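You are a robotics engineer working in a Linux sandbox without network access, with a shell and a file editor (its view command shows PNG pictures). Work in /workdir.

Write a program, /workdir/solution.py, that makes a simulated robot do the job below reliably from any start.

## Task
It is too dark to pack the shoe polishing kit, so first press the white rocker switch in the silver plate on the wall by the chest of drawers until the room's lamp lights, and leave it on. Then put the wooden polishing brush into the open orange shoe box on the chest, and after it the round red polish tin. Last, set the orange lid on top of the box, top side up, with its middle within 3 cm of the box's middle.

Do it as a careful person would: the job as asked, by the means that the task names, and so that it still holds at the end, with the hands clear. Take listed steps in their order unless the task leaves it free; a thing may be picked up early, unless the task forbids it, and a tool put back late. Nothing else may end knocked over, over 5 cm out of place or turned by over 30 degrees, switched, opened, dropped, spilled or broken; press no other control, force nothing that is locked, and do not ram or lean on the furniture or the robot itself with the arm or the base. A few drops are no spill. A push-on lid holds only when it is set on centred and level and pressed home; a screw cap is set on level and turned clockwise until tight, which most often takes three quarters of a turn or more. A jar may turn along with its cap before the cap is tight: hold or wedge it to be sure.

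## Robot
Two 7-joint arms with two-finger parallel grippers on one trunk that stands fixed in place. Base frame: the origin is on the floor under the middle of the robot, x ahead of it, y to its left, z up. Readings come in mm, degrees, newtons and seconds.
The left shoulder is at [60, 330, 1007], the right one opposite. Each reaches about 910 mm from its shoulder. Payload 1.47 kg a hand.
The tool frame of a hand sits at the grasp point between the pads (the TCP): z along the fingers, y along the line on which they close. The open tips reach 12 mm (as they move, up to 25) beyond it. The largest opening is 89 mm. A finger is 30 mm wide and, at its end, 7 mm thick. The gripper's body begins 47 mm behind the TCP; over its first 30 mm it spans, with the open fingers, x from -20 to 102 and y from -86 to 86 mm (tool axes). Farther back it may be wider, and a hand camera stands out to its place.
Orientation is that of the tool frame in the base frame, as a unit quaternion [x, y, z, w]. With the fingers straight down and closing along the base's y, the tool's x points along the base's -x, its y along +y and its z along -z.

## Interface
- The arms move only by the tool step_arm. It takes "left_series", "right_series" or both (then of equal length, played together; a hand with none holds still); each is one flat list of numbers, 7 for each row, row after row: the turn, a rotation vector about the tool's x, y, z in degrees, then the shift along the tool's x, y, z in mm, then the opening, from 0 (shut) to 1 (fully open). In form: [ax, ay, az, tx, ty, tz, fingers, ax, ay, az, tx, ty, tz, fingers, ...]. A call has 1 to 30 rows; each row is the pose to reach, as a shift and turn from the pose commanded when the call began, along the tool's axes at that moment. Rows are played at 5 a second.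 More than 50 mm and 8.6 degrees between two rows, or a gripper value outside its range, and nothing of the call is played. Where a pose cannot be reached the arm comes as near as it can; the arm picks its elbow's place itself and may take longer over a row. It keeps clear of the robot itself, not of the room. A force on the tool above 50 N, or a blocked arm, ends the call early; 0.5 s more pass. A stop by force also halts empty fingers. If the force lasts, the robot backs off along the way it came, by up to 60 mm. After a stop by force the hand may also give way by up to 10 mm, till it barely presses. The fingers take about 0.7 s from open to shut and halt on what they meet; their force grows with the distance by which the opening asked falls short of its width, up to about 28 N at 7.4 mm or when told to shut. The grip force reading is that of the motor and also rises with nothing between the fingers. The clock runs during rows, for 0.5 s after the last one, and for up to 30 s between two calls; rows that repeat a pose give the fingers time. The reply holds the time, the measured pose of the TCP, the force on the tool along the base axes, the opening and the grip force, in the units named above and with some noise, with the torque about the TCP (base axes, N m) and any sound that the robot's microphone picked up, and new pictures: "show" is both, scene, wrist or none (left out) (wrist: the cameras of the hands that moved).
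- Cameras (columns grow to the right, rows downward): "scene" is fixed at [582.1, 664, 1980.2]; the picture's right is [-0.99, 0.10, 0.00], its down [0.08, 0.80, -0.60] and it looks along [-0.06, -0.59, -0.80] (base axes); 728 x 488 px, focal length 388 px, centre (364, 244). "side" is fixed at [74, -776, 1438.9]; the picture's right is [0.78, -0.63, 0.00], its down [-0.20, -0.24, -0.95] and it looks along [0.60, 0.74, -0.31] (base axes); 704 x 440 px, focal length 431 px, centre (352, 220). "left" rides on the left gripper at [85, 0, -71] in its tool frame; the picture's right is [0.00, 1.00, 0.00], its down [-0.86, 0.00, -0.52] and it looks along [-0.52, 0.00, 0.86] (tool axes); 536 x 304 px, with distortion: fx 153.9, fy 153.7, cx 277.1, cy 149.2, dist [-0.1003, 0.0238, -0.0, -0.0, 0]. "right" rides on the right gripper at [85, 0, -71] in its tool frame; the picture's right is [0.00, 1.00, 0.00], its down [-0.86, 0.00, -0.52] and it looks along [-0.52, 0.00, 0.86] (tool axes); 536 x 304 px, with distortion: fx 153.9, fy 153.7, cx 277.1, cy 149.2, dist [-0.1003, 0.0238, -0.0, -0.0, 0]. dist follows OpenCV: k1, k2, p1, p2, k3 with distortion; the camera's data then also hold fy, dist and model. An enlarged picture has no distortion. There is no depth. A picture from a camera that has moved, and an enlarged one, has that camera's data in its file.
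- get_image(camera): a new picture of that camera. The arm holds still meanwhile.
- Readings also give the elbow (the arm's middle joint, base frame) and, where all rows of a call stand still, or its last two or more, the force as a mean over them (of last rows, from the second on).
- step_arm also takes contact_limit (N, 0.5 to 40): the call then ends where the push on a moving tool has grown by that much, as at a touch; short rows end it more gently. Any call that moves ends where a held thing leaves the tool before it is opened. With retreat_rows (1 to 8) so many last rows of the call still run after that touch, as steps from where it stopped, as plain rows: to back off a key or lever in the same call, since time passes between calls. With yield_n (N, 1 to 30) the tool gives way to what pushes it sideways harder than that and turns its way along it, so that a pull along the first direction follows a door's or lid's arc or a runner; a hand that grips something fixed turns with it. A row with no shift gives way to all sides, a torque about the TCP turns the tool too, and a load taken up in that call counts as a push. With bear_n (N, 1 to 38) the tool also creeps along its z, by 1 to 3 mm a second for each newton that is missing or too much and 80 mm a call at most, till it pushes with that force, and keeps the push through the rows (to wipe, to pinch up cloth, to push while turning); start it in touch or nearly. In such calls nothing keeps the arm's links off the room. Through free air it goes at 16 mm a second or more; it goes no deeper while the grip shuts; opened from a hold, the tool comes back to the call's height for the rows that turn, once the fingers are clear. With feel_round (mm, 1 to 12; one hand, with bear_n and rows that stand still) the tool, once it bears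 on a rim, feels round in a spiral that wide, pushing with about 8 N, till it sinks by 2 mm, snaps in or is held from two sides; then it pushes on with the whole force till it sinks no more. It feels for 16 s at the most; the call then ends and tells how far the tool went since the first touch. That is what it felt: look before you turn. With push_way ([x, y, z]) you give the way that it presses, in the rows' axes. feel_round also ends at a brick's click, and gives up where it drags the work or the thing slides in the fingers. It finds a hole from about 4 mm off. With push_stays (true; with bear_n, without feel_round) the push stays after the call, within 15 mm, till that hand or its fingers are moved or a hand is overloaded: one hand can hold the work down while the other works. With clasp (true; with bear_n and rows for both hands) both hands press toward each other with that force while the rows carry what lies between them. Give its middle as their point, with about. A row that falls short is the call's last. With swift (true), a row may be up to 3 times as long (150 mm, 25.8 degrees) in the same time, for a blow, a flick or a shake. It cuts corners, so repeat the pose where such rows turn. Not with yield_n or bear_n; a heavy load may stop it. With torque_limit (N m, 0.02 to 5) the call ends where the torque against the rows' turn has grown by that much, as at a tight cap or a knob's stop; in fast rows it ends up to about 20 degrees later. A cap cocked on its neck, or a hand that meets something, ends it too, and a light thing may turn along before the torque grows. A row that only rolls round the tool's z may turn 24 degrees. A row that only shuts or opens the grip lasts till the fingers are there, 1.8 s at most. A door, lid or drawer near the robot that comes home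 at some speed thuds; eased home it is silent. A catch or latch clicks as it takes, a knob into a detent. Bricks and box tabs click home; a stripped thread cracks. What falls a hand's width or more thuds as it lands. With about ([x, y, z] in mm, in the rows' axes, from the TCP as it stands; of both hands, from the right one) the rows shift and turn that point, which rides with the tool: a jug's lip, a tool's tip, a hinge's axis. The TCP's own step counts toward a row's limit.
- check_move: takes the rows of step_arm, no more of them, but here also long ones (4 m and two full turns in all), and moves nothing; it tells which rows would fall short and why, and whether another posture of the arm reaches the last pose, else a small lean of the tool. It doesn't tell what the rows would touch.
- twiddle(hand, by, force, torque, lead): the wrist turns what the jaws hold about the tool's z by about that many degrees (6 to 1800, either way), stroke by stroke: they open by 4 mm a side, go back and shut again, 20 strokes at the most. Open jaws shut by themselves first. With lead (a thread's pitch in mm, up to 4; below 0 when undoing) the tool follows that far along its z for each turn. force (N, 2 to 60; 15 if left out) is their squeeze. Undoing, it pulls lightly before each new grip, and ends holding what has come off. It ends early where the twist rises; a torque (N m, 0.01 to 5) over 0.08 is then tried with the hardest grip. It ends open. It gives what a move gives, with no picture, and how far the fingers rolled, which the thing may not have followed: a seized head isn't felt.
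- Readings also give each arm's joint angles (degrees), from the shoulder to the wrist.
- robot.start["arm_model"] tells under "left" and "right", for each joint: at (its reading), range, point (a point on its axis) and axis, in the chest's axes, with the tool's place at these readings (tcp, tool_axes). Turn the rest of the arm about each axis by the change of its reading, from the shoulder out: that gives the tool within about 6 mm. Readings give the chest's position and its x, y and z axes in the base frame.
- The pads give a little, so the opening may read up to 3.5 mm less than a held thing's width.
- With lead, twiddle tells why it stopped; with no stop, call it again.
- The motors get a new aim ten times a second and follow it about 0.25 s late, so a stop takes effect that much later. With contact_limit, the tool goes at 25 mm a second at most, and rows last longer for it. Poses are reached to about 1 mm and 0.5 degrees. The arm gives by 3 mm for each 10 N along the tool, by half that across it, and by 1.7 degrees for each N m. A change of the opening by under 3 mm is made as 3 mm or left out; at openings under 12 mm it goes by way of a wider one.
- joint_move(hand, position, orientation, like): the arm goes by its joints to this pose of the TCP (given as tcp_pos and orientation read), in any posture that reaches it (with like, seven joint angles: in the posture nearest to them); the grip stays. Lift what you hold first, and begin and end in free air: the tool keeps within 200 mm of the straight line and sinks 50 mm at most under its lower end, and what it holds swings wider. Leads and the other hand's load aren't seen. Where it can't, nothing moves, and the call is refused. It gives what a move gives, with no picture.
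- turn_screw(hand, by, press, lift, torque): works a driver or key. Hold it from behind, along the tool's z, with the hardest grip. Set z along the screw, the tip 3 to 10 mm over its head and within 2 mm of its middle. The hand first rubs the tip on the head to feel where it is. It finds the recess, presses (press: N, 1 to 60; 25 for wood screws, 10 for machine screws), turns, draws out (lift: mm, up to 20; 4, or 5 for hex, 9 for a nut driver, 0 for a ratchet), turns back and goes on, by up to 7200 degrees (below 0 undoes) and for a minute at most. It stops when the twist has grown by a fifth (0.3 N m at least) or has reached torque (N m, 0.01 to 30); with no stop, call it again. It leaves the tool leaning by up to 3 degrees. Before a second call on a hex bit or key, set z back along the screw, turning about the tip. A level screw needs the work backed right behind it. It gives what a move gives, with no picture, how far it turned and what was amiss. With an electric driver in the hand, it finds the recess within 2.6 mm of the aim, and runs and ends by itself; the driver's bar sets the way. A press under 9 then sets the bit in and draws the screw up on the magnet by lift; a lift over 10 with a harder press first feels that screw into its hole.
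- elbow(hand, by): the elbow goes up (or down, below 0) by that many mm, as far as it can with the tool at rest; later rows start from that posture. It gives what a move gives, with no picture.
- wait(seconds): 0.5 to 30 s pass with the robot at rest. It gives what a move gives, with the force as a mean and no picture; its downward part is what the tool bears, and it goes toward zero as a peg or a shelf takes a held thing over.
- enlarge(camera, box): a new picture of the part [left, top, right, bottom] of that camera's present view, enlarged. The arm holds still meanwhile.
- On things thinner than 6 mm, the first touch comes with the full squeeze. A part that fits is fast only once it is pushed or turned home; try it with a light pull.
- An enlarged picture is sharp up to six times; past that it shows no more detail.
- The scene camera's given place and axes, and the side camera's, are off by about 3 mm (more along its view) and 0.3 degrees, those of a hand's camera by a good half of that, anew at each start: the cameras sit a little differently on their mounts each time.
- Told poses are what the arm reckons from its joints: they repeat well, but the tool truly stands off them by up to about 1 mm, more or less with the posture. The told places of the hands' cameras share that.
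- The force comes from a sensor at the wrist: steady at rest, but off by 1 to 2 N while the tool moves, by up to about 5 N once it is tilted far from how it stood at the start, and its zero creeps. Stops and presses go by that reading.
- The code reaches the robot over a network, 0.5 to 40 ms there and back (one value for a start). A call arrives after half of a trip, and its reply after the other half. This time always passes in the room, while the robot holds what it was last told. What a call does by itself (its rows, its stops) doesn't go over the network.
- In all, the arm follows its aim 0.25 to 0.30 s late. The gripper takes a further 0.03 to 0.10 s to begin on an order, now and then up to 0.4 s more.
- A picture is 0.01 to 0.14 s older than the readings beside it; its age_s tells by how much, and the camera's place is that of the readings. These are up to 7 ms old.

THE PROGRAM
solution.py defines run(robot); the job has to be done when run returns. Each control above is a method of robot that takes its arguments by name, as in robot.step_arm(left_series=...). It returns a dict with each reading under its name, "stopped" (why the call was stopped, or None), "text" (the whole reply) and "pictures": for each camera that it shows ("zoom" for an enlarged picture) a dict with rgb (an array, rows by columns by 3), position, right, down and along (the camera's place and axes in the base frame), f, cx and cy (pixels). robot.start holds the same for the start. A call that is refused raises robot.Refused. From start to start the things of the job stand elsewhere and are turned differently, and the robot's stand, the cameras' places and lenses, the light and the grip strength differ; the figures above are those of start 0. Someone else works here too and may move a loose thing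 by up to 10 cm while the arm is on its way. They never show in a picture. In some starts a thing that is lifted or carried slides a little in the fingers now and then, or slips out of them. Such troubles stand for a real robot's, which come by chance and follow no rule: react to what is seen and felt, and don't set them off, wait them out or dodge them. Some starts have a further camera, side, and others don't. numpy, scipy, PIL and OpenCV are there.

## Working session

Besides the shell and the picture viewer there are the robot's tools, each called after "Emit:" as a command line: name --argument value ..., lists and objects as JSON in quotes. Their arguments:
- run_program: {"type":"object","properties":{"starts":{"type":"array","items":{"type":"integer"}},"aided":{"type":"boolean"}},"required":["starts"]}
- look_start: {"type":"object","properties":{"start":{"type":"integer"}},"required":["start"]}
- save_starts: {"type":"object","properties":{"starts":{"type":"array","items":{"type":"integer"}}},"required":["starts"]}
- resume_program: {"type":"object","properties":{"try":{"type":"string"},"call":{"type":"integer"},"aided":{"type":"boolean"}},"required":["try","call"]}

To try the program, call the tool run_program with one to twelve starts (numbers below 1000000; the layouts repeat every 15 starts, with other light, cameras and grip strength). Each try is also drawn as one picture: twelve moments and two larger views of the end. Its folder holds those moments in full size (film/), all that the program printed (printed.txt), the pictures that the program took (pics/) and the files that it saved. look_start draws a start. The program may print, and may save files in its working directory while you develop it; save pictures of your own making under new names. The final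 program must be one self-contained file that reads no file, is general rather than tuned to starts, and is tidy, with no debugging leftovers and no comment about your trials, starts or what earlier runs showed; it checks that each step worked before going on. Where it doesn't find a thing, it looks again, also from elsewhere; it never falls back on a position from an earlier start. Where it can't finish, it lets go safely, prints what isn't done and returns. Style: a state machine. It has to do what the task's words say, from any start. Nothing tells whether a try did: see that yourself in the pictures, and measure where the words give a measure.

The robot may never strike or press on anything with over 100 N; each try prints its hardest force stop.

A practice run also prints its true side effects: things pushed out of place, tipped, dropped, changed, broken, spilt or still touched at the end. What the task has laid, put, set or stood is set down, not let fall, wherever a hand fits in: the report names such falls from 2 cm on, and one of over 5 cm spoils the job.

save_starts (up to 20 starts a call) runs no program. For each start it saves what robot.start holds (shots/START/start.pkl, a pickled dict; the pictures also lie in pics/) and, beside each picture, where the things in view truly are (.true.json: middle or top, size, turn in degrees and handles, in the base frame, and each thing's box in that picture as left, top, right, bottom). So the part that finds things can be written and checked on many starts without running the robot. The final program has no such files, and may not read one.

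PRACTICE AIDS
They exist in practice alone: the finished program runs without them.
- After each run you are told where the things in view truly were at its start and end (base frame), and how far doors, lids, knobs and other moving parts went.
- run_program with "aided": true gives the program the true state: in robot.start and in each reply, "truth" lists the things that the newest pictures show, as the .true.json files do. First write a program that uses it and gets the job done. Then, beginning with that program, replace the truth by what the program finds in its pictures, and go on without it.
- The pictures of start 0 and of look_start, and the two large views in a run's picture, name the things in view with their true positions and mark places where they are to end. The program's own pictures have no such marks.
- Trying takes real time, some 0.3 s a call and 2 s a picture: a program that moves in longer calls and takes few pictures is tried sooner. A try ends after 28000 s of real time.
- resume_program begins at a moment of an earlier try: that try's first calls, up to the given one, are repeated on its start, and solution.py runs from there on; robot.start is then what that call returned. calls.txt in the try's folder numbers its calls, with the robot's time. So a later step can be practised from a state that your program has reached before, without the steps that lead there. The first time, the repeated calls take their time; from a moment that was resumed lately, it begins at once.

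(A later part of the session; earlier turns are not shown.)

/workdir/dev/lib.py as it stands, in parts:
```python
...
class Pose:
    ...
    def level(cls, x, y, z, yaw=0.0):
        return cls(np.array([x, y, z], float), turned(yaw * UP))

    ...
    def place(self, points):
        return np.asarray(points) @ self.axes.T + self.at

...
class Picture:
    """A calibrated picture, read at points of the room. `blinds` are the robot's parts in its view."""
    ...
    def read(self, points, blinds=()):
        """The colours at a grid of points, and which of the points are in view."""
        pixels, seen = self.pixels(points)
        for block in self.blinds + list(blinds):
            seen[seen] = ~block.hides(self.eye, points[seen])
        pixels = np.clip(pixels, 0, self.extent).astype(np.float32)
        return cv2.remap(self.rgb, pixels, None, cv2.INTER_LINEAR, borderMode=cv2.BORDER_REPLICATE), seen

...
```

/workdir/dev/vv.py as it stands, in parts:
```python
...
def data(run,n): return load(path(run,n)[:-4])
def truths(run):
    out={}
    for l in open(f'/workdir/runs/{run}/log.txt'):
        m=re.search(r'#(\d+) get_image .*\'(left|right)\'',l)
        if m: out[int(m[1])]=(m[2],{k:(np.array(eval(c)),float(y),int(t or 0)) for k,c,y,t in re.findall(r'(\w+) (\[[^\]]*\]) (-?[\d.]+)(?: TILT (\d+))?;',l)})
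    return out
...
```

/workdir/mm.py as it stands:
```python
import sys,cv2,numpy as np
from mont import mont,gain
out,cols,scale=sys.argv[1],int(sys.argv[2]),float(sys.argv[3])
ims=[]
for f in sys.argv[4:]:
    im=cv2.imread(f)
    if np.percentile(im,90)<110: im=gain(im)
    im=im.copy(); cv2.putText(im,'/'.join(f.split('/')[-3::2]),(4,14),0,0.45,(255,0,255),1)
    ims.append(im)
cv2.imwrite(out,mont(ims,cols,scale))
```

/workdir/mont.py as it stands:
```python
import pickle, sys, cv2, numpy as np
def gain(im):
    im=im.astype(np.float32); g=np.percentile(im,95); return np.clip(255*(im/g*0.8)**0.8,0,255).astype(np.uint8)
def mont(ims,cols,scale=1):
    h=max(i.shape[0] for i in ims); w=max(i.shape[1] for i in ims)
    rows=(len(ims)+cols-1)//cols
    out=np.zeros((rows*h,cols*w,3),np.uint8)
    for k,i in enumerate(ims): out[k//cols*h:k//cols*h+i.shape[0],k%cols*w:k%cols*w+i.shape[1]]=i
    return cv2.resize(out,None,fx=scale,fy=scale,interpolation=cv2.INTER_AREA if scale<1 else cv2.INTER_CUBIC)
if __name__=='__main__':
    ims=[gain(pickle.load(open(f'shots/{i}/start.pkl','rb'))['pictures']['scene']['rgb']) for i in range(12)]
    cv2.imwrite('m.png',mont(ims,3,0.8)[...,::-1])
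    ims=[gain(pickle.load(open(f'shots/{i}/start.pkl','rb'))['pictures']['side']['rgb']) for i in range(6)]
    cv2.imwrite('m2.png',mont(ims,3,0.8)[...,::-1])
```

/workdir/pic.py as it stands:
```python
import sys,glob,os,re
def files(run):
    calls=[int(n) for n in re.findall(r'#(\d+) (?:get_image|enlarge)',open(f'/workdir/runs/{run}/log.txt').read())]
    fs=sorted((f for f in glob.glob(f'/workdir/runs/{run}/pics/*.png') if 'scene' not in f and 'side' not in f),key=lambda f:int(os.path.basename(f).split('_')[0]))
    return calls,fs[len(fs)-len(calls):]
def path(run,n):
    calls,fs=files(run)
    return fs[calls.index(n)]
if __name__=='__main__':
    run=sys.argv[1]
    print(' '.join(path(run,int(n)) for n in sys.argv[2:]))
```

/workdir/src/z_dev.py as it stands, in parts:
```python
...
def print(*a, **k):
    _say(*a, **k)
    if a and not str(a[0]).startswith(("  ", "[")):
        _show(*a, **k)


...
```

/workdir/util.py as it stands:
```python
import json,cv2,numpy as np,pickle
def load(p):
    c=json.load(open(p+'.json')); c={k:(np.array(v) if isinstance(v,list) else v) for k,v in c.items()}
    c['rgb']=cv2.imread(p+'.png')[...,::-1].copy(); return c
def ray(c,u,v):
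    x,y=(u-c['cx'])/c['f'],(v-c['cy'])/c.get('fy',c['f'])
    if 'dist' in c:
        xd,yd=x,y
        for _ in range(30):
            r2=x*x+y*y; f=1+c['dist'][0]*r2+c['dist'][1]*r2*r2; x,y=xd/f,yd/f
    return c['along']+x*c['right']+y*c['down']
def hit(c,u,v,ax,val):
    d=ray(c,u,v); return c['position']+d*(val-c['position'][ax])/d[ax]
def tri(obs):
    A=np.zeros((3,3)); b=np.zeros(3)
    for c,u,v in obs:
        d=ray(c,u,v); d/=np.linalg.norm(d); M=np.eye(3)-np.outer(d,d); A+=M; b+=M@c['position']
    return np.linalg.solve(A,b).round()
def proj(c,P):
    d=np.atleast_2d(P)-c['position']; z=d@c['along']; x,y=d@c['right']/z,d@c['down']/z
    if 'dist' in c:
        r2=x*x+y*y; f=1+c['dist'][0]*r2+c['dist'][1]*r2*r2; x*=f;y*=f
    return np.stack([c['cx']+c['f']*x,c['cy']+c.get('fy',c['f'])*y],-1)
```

```bash
cd /workdir && grep -vE "enlarge" runs/026_start9/log.txt | sed -E 's/ F=\[[^]]*\]//g; s/ q=\[[^]]*\]//g' | cut -c1-200 | sed -n 1,150p
```

```text
#2 t=87 step_arm  | l n=1 [442.4, 340.5, 1195.0] [0.0, 31.0, -0.0] w=88.8  
#4 t=88 step_arm  | r n=1 [442.7, 49.5, 1196.0] [-0.0, 31.0, 0.0] w=88.8  
   median 93.0 truth: brush [601.0, -161.0, 882.0] -169.0 TILT 79; box [610.0, 80.0, 918.0] -180.0; tin [739.0, -86.0, 871.0] 10.0; lid [610.0, 370.0, 878.0] 90.0; #5 get_image {'camera': 'right'}
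  > search box -> (<[614.6, 78.5, 918.0] yaw 0.0>, 0.829) [0.2s]
  > refine box -> (<[608.4, 78.9, 917.6] yaw -0.4>, 0.963) [0.1s]
  > find box -> <[608.4, 78.9, 918.0] yaw -0.4> [0.3s]
#8 t=89 step_arm  | l n=1 [443.3, 369.0, 1195.4] [-0.0, 31.0, 0.0] w=88.8  
   median 81.0 truth: brush [601.0, -161.0, 882.0] -169.0 TILT 79; box [610.0, 80.0, 918.0] -180.0; tin [739.0, -86.0, 871.0] 10.0; lid [610.0, 370.0, 878.0] 90.0; #9 get_image {'camera': 'left'}
  > search lid -> (<[613.5, 375.6, 878.0] yaw -90.0>, 0.894) [0.2s]
  > search lid -> (<[602.1, 341.5, 963.0] yaw -90.0>, 0.628) [0.2s]
  > search lid -> (<[556.6, 341.5, 978.5] yaw -90.0>, 0.581) [0.2s]
  > search lid -> (<[602.1, 358.5, 994.0] yaw -90.0>, 0.488) [0.2s]
  > refine lid -> (<[611.9, 371.7, 879.1] yaw -90.2>, 0.993) [0.1s]
  > find lid -> <[611.9, 371.7, 878.0] yaw -90.2> [0.9s]
#12 t=91 step_arm  | r n=1 [443.7, 79.2, 1196.0] [0.0, 31.0, -0.0] w=88.8  
   median 79.0 truth: brush [601.0, -161.0, 882.0] -169.0 TILT 79; box [610.0, 80.0, 918.0] -180.0; tin [739.0, -86.0, 871.0] 10.0; lid [610.0, 370.0, 878.0] 90.0; #13 get_image {'camera': 'right'}
  > search chest -> (<[581.4, 149.0, 430.0] yaw 0.0>, 0.479) [0.1s]
  > refine chest -> (<[574.7, 147.6, 430.0] yaw -0.1>, 0.593) [0.1s]
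  > find chest -> <[574.7, 147.6, 430.0] yaw -0.1> [0.2s]
#16 t=93 step_arm  | r n=4 [442.8, -90.4, 1194.2] [0.0, 31.0, 0.0] w=88.8  
   median 116.0 truth: brush [601.0, -161.0, 882.0] -169.0 TILT 79; box [610.0, 80.0, 918.0] -180.0; tin [739.0, -86.0, 871.0] 10.0; lid [610.0, 370.0, 878.0] 90.0; #17 get_image {'camera': 'right'}
  > search brush -> (<[601.4, -167.8, 878.5] yaw 0.0>, 0.531) [0.4s]
  > search brush -> (<[508.3, 104.4, 881.5] yaw -90.0>, 0.404) [0.2s]
  > search brush -> (<[515.0, 214.9, 914.5] yaw 30.0>, 0.059) [0.2s]
  > refine brush -> (<[601.1, -170.4, 878.5] yaw -4.2>, 0.205) [0.1s]
  > search brush -> (<[601.4, -161.8, 876.5] yaw 10.0>, 0.862) [0.4s]
  > search brush -> (<[481.3, 5.4, 881.5] yaw -15.0>, 0.189) [0.1s]
  > refine brush -> (<[599.9, -157.8, 876.5] yaw 10.6>, 0.594) [0.1s]
  > find brush -> <[599.9, -157.8, 878.5] yaw 10.6> [1.6s]
   median 111.0 truth: brush [601.0, -161.0, 882.0] -169.0 TILT 79; box [610.0, 80.0, 918.0] -180.0; tin [739.0, -86.0, 871.0] 10.0; lid [610.0, 370.0, 878.0] 90.0; #20 get_image {'camera': 'right'}
  > search tin -> (<[733.4, -86.8, 871.0] yaw 0.0>, 0.795) [0.3s]
  > search tin -> (<[475.3, 17.4, 874.0] yaw 0.0>, 0.151) [0.1s]
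  > search tin -> (<[662.0, 529.9, 907.0] yaw 0.0>, 0.315) [0.1s]
  > refine tin -> (<[735.4, -87.5, 871.0] yaw 0.0>, 1.000) [0.1s]
  > find_item -> reach_item [3.6s]
  > choose -> <plan right [597.3, -158.3, 893.6] [11.0, 10.0, -0.0] w=72 m=34.5> [0.0s]
#24 t=101 step_arm  | r n=6 [597.1, -159.1, 1035.3] [10.0, 10.0, 0.0] w=88.8  
#25 t=102 step_arm  | r n=2 [597.1, -159.1, 1035.3] [10.0, 10.0, 0.0] w=72.0  
  > reach_item -> take_item [2.9s]
   median 71.0 truth: brush [601.0, -161.0, 882.0] -169.0 TILT 79; box [610.0, 80.0, 918.0] -180.0; tin [739.0, -86.0, 871.0] 10.0; lid [610.0, 370.0, 878.0] 90.0; #26 get_image {'camera': 'left'}
  > search box -> (<[614.8, 79.8, 918.0] yaw 0.0>, 0.858) [0.1s]
  > refine box -> (<[610.7, 82.5, 920.5] yaw -0.1>, 0.956) [0.1s]
  > look_again left box -> True [0.2s]
   median 96.0 truth: brush [601.0, -161.0, 882.0] -169.0 TILT 79; box [610.0, 80.0, 918.0] -180.0; tin [739.0, -86.0, 871.0] 10.0; lid [610.0, 370.0, 878.0] 90.0; #28 get_image {'camera': 'right'}
  > search brush -> (<[601.9, -167.8, 878.5] yaw 0.0>, 0.510) [0.2s]
  > refine brush -> (<[601.0, -169.9, 878.5] yaw -1.2>, 0.265) [0.1s]
  > search brush -> (<[604.9, -161.8, 876.5] yaw 10.0>, 0.856) [0.2s]
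  > refine brush -> (<[601.4, -161.0, 876.5] yaw 10.9>, 0.938) [0.1s]
  > look_again right brush -> True [0.7s]
#31 t=108 step_arm {'contact_limit': 4} | r n=20 [597.7, -160.1, 938.2] [11.0, 10.0, -0.0] w=72.0  
   median 77.0 truth: brush [601.0, -161.0, 882.0] -169.0 TILT 79; box [610.0, 80.0, 918.0] -180.0; tin [739.0, -86.0, 871.0] 10.0; lid [610.0, 370.0, 878.0] 90.0; #32 get_image {'camera': 'right'}
  > search brush -> (<[602.7, -166.4, 878.5] yaw 0.0>, 0.452) [0.1s]
  > refine brush -> (<[596.3, -164.9, 878.5] yaw 1.7>, 0.303) [0.2s]
  > search brush -> (<[602.7, -163.4, 876.5] yaw 10.0>, 0.792) [0.1s]
  > refine brush -> (<[596.7, -163.5, 876.5] yaw 10.5>, 0.914) [0.2s]
  > look_again right brush -> True [0.6s]
#35 t=110 step_arm {'contact_limit': 4} | r n=9 [596.1, -161.7, 894.1] [11.0, 10.0, 0.0] w=72.0  
#36 t=112 step_arm  | r n=2 [595.9, -162.3, 894.3] [11.0, 10.0, 0.0] w=36.8  
#37 t=114 step_arm  | r n=6 [596.1, -162.4, 1033.2] [11.0, 10.0, 0.0] w=36.8  
  > take_item -> stow_item [1.5s]
   median 85.0 truth: brush [602.0, -160.0, 1022.0] -169.0 TILT 90; box [610.0, 80.0, 918.0] -180.0; tin [739.0, -86.0, 871.0] 10.0; lid [610.0, 370.0, 878.0] 90.0; #38 get_image {'camera': 'right'}
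  > search brush -> (<[615.9, -45.5, 1017.4] yaw 0.0>, 0.560) [0.1s]
  > refine brush -> (<[618.4, -32.0, 1017.4] yaw -1.2>, 0.695) [0.1s]
  > look_again right brush -> False [0.2s]
  > choose -> <plan right [540.3, 77.5, 897.3] [-68.0, 10.0, 0.0] w=58 m=3.1> [0.0s]
#41 t=119 step_arm  | r n=14 [541.4, 78.6, 1039.2] [-68.0, 10.0, 0.0] w=36.8  
   median 58.0 truth: brush [544.0, 73.0, 1028.0] 112.0 TILT 91; box [610.0, 80.0, 918.0] -180.0; tin [739.0, -86.0, 871.0] 10.0; lid [610.0, 370.0, 878.0] 90.0; #42 get_image {'camera': 'left'}
  > search box -> (<[616.0, 81.7, 918.0] yaw 0.0>, 0.670) [0.1s]
  > refine box -> (<[610.8, 82.7, 920.2] yaw -0.1>, 0.933) [0.1s]
  > look_again left box -> True [0.2s]
#44 t=126 step_arm {'contact_limit': 3} | r n=30 [540.5, 77.0, 897.9] [-69.0, 10.0, 0.0] w=36.8 stopped in row 30 (right hand): the force on the tool changed by as much as 
#45 t=127 step_arm {'contact_limit': 3} | r n=3 [540.6, 77.3, 897.9] [-68.0, 10.0, 0.0] w=36.8 stopped in row 2 (right hand): the force on the tool changed by as much as  
#46 t=128 step_arm  | r n=2 [540.6, 76.5, 898.2] [-68.0, 10.0, 0.0] w=57.9  
#47 t=130 step_arm  | r n=6 [539.6, 78.4, 1037.0] [-68.0, 10.0, 0.0] w=57.9  
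  > stow_item -> find_item [0.7s]
#49 t=133 step_arm  | r n=12 [442.7, 82.5, 1196.2] [-0.0, 31.0, -0.0] w=57.9  
#50 t=135 joint_move  | r n=0 [442.6, 81.7, 1195.2] [-0.0, 31.0, -0.0] w=57.9  
#51 t=136 step_arm  | r n=2 [442.6, 81.7, 1195.2] [-0.0, 31.0, -0.0] w=88.8  
   median 87.0 truth: brush [547.0, 74.0, 886.0] 112.0 TILT 79; box [610.0, 80.0, 918.0] -180.0; tin [739.0, -86.0, 871.0] 10.0; lid [610.0, 370.0, 878.0] 90.0; #52 get_image {'camera': 'right'}
  > search box -> (<[609.1, 78.5, 918.0] yaw 0.0>, 0.836) [0.2s]
  > refine box -> (<[608.6, 78.7, 917.1] yaw -0.4>, 0.956) [0.1s]
  > find box -> <[608.6, 78.7, 918.0] yaw -0.4> [0.3s]
   median 68.0 truth: brush [547.0, 74.0, 886.0] 112.0 TILT 79; box [610.0, 80.0, 918.0] -180.0; tin [739.0, -86.0, 871.0] 10.0; lid [610.0, 370.0, 878.0] 90.0; #54 get_image {'camera': 'left'}
  > search lid -> (<[613.5, 375.6, 878.0] yaw -90.0>, 0.885) [0.2s]
  > search lid -> (<[562.3, 335.8, 963.0] yaw -90.0>, 0.620) [0.2s]
  > search lid -> (<[556.6, 341.5, 978.5] yaw -90.0>, 0.592) [0.2s]
  > search lid -> (<[602.1, 352.9, 994.0] yaw -90.0>, 0.484) [0.2s]
  > refine lid -> (<[611.9, 371.7, 879.2] yaw -90.2>, 0.993) [0.1s]
  > find lid -> <[611.9, 371.7, 878.0] yaw -90.2> [0.9s]
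   median 92.0 truth: brush [547.0, 74.0, 886.0] 112.0 TILT 79; box [610.0, 80.0, 918.0] -180.0; tin [739.0, -86.0, 871.0] 10.0; lid [610.0, 370.0, 878.0] 90.0; #56 get_image {'camera': 'right'}
  > search brush -> (<[469.4, 126.2, 878.5] yaw -90.0>, 0.257) [0.4s]
  > search brush -> (<[592.6, 80.3, 881.5] yaw -65.0>, 0.555) [0.1s]
  > search brush -> (<[679.9, 421.9, 914.5] yaw -90.0>, 0.031) [0.2s]
  > refine brush -> (<[587.0, 87.3, 881.5] yaw -68.4>, 0.417) [0.2s]
  > search brush -> (<[466.4, 129.2, 876.5] yaw -90.0>, 0.255) [0.4s]
  > search brush -> (<[595.6, 8.3, 881.5] yaw -55.0>, 0.060) [0.1s]
#59 t=141 step_arm  | r n=4 [443.7, -90.4, 1194.8] [0.0, 31.0, -0.0] w=88.8  
   median 112.0 truth: brush [547.0, 74.0, 886.0] 112.0 TILT 79; box [610.0, 80.0, 918.0] -180.0; tin [739.0, -86.0, 871.0] 10.0; lid [610.0, 370.0, 878.0] 90.0; #60 get_image {'camera': 'right'}
  > search brush -> (<[469.4, 171.2, 878.5] yaw -90.0>, 0.263) [0.4s]
  > search brush -> (<[595.6, 77.3, 881.5] yaw -70.0>, 0.450) [0.1s]
  > search brush -> (<[514.9, 214.9, 914.5] yaw 30.0>, 0.062) [0.1s]
  > refine brush -> (<[593.4, 73.3, 881.5] yaw -68.4>, 0.407) [0.1s]
  > search brush -> (<[370.4, 336.2, 876.5] yaw 0.0>, 0.298) [0.4s]
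  > search brush -> (<[478.6, 5.3, 881.5] yaw -15.0>, 0.170) [0.1s]
   median 66.0 truth: brush [547.0, 74.0, 886.0] 112.0 TILT 79; box [610.0, 80.0, 918.0] -180.0; tin [739.0, -86.0, 871.0] 10.0; lid [610.0, 370.0, 878.0] 90.0; #62 get_image {'camera': 'left'}
  > search brush -> (<[469.4, -35.8, 878.5] yaw -90.0>, 0.255) [0.4s]
  > search brush -> (<[646.6, 71.3, 881.5] yaw -10.0>, 0.487) [0.1s]
  > search brush -> (<[661.9, 529.9, 914.5] yaw 35.0>, 0.065) [0.2s]
  > refine brush -> (<[641.0, 70.8, 881.5] yaw 0.4>, 0.258) [0.1s]
  > search brush -> (<[370.4, 231.2, 876.5] yaw -60.0>, 0.285) [0.4s]
  > search brush -> (<[520.6, 149.3, 881.5] yaw -10.0>, 0.250) [0.1s]
#65 t=146 step_arm  | r n=6 [372.8, 138.5, 1196.8] [0.0, 31.0, 0.0] w=88.8  
   median 79.0 truth: brush [547.0, 74.0, 886.0] 112.0 TILT 79; box [610.0, 80.0, 918.0] -180.0; tin [739.0, -86.0, 871.0] 10.0; lid [610.0, 370.0, 878.0] 90.0; #66 get_image {'camera': 'right'}
  > search brush -> (<[475.4, 114.2, 878.5] yaw -90.0>, 0.254) [0.4s]
  > search brush -> (<[586.6, 92.3, 881.5] yaw -70.0>, 0.500) [0.1s]
  > search brush -> (<[709.9, 529.9, 914.5] yaw 55.0>, 0.049) [0.2s]
  > refine brush -> (<[582.7, 94.2, 881.5] yaw -68.3>, 0.395) [0.1s]
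  > search brush -> (<[472.4, 114.2, 876.5] yaw -90.0>, 0.253) [0.4s]
  > search brush -> (<[475.6, 5.3, 881.5] yaw -75.0>, 0.136) [0.1s]
#69 t=148 step_arm  | r n=4 [372.9, -31.4, 1194.6] [-0.0, 31.0, 0.0] w=88.8  
   median 91.0 truth: brush [547.0, 74.0, 886.0] 112.0 TILT 79; box [610.0, 80.0, 918.0] -180.0; tin [739.0, -86.0, 871.0] 10.0; lid [610.0, 370.0, 878.0] 90.0; #70 get_image {'camera': 'right'}
  > search brush -> (<[475.4, 57.2, 878.5] yaw -90.0>, 0.262) [0.3s]
  > search brush -> (<[592.6, 80.3, 881.5] yaw -65.0>, 0.457) [0.1s]
  > search brush -> (<[709.9, 520.9, 914.5] yaw 60.0>, 0.053) [0.1s]
  > refine brush -> (<[589.1, 81.6, 881.5] yaw -68.6>, 0.409) [0.1s]
  > search brush -> (<[472.4, 57.2, 876.5] yaw -90.0>, 0.262) [0.4s]
  > search brush -> (<[475.6, 152.3, 881.5] yaw 80.0>, 0.151) [0.1s]
#73 t=151 step_arm  | l n=3 [372.7, 428.9, 1195.0] [-0.0, 31.0, 0.0] w=88.8  
   median 56.0 truth: brush [547.0, 74.0, 886.0] 112.0 TILT 79; box [610.0, 80.0, 918.0] -180.0; tin [739.0, -86.0, 871.0] 10.0; lid [610.0, 370.0, 878.0] 90.0; #74 get_image {'camera': 'left'}
  > search brush -> (<[526.4, 153.2, 878.5] yaw 0.0>, 0.252) [0.4s]
  > search brush -> (<[649.6, 68.3, 881.5] yaw 0.0>, 0.436) [0.1s]
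  > search brush -> (<[544.9, 523.9, 914.5] yaw 10.0>, 0.099) [0.2s]
  > refine brush -> (<[654.6, 75.8, 881.5] yaw -0.3>, 0.341) [0.1s]
  > search brush -> (<[472.4, 102.2, 876.5] yaw -90.0>, 0.251) [0.4s]
  > search brush -> (<[523.6, 125.3, 881.5] yaw 0.0>, 0.247) [0.1s]
#77 t=155 step_arm  | r n=4 [502.5, 17.3, 1196.3] [-0.0, 31.0, 0.0] w=88.8  
   median 108.0 truth: brush [547.0, 74.0, 886.0] 112.0 TILT 79; box [610.0, 80.0, 918.0] -180.0; tin [739.0, -86.0, 871.0] 10.0; lid [610.0, 370.0, 878.0] 90.0; #78 get_image {'camera': 'right'}
  > search brush -> (<[454.4, 48.2, 878.5] yaw -90.0>, 0.260) [0.4s]
  > search brush -> (<[592.6, 80.3, 881.5] yaw -70.0>, 0.547) [0.2s]
  > search brush -> (<[691.9, 421.9, 914.5] yaw -90.0>, 0.040) [0.2s]
  > refine brush -> (<[585.9, 91.3, 881.5] yaw -68.2>, 0.453) [0.1s]
  > search brush -> (<[733.4, 492.2, 876.5] yaw -90.0>, 0.328) [0.4s]
  > search brush -> (<[475.6, 152.3, 881.5] yaw 55.0>, 0.072) [0.2s]
  > refine brush -> (<[735.4, 499.9, 876.5] yaw -114.5>, 0.721) [0.1s]
#82 t=158 step_arm  | r n=4 [503.6, -151.0, 1195.5] [0.0, 31.0, 0.0] w=88.8  
   median 110.0 truth: brush [547.0, 74.0, 886.0] 112.0 TILT 79; box [610.0, 80.0, 918.0] -180.0; tin [739.0, -86.0, 871.0] 10.0; lid [610.0, 370.0, 878.0] 90.0; #83 get_image {'camera': 'right'}
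  > search brush -> (<[751.4, 237.2, 878.5] yaw 0.0>, 0.263) [0.4s]
  > search brush -> (<[592.6, 83.3, 881.5] yaw -70.0>, 0.480) [0.1s]
  > search brush -> (<[514.9, 214.9, 914.5] yaw 15.0>, 0.122) [0.2s]
  > refine brush -> (<[593.6, 75.9, 881.5] yaw -68.5>, 0.400) [0.2s]
```

```bash
cd /workdir && rm -f m.png && python mm.py m.png 2 1.5 $(python pic.py 026_start9 56 57 60 62) && cat > dev/c4.py <<'EOF'
from vv import *
run='026_start9'
T=truths(run)
neutral=Picture(data(run,5)).neutral
print(neutral)
for n in (56,57,60):
    p=Picture(data(run,n),neutral=neutral)
    c,yaw,_=T[56][1]['brush']
    fr=Pose.level(c[0],c[1],895,yaw)
    ys=np.arange(-50,51,4.)
    pts=fr.place(np.array([[[x,y,0] for y in ys] for x in (-30,0,30)]))
    col,seen=p.read(pts)
    col=col.mean(0); logs=np.log(col/neutral); ch=-np.diff(logs)
    print(n); print(ys); print(ch[:,0]); print(ch[:,1]); print(logs[:,0])
EOF
cd dev && python c4.py
```

```text
[129.99 136.15 128.18]
56
[-50. -46. -42. -38. -34. -30. -26. -22. -18. -14. -10.  -6.  -2.   2.   6.  10.  14.  18.  22.  26.  30.  34.  38.  42.  46.  50.]
[0.17 0.17 0.17 0.17 0.17 0.17 0.16 0.16 0.16 0.16 0.16 0.2  0.2  0.2  0.2  0.19 0.21 0.22 0.2  0.18 0.17 0.16 0.16 0.16 0.17 0.17]
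[0.24 0.24 0.24 0.24 0.24 0.24 0.23 0.22 0.22 0.2  0.27 0.33 0.29 0.29 0.29 0.29 0.33 0.36 0.33 0.27 0.24 0.23 0.23 0.24 0.24 0.25]
[-0.11 -0.13 -0.17 -0.21 -0.26 -0.3  -0.35 -0.55 -1.05 -1.83 -2.18 -1.33 -0.54 -0.23 -0.14 -0.17 -0.39 -0.61 -0.67 -0.68 -0.69 -0.68 -0.66 -0.66 -0.67 -0.68]
57
[-50. -46. -42. -38. -34. -30. -26. -22. -18. -14. -10.  -6.  -2.   2.   6.  10.  14.  18.  22.  26.  30.  34.  38.  42.  46.  50.]
[0.17 0.16 0.17 0.17 0.17 0.17 0.19 0.2  0.14 0.07 0.05 0.08 0.21 0.2  0.21 0.2  0.2  0.22 0.23 0.19 0.17 0.18 0.17 0.18 0.17 0.18]
[ 0.23  0.24  0.24  0.24  0.25  0.28  0.31  0.33  0.15  0.02  0.   -0.    0.33  0.33  0.32  0.32  0.35  0.39  0.4   0.27  0.24  0.25  0.25  0.25  0.25  0.25]
[-0.6  -0.63 -0.66 -0.69 -0.78 -0.93 -1.15 -1.41 -2.12 -2.58 -2.64 -2.74 -0.83 -0.62 -0.58 -0.54 -0.81 -1.06 -1.16 -1.24 -1.17 -1.07 -1.05 -1.01 -1.03 -1.04]
60
[-50. -46. -42. -38. -34. -30. -26. -22. -18. -14. -10.  -6.  -2.   2.   6.  10.  14.  18.  22.  26.  30.  34.  38.  42.  46.  50.]
[0.19 0.19 0.2  0.2  0.2  0.19 0.19 0.19 0.17 0.14 0.18 0.19 0.2  0.2  0.2  0.22 0.24 0.25 0.24 0.24 0.25 0.23 0.23 0.22 0.22 0.23]
[0.28 0.29 0.29 0.3  0.3  0.29 0.28 0.27 0.25 0.25 0.31 0.3  0.31 0.31 0.31 0.37 0.44 0.44 0.42 0.41 0.43 0.4  0.36 0.37 0.38 0.38]
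[-0.34 -0.37 -0.4  -0.45 -0.49 -0.52 -0.63 -0.94 -1.48 -1.88 -1.47 -0.78 -0.47 -0.39 -0.45 -0.72 -0.99 -1.08 -1.1  -1.17 -1.3  -1.31 -1.25 -1.22 -1.18 -1.12]
```

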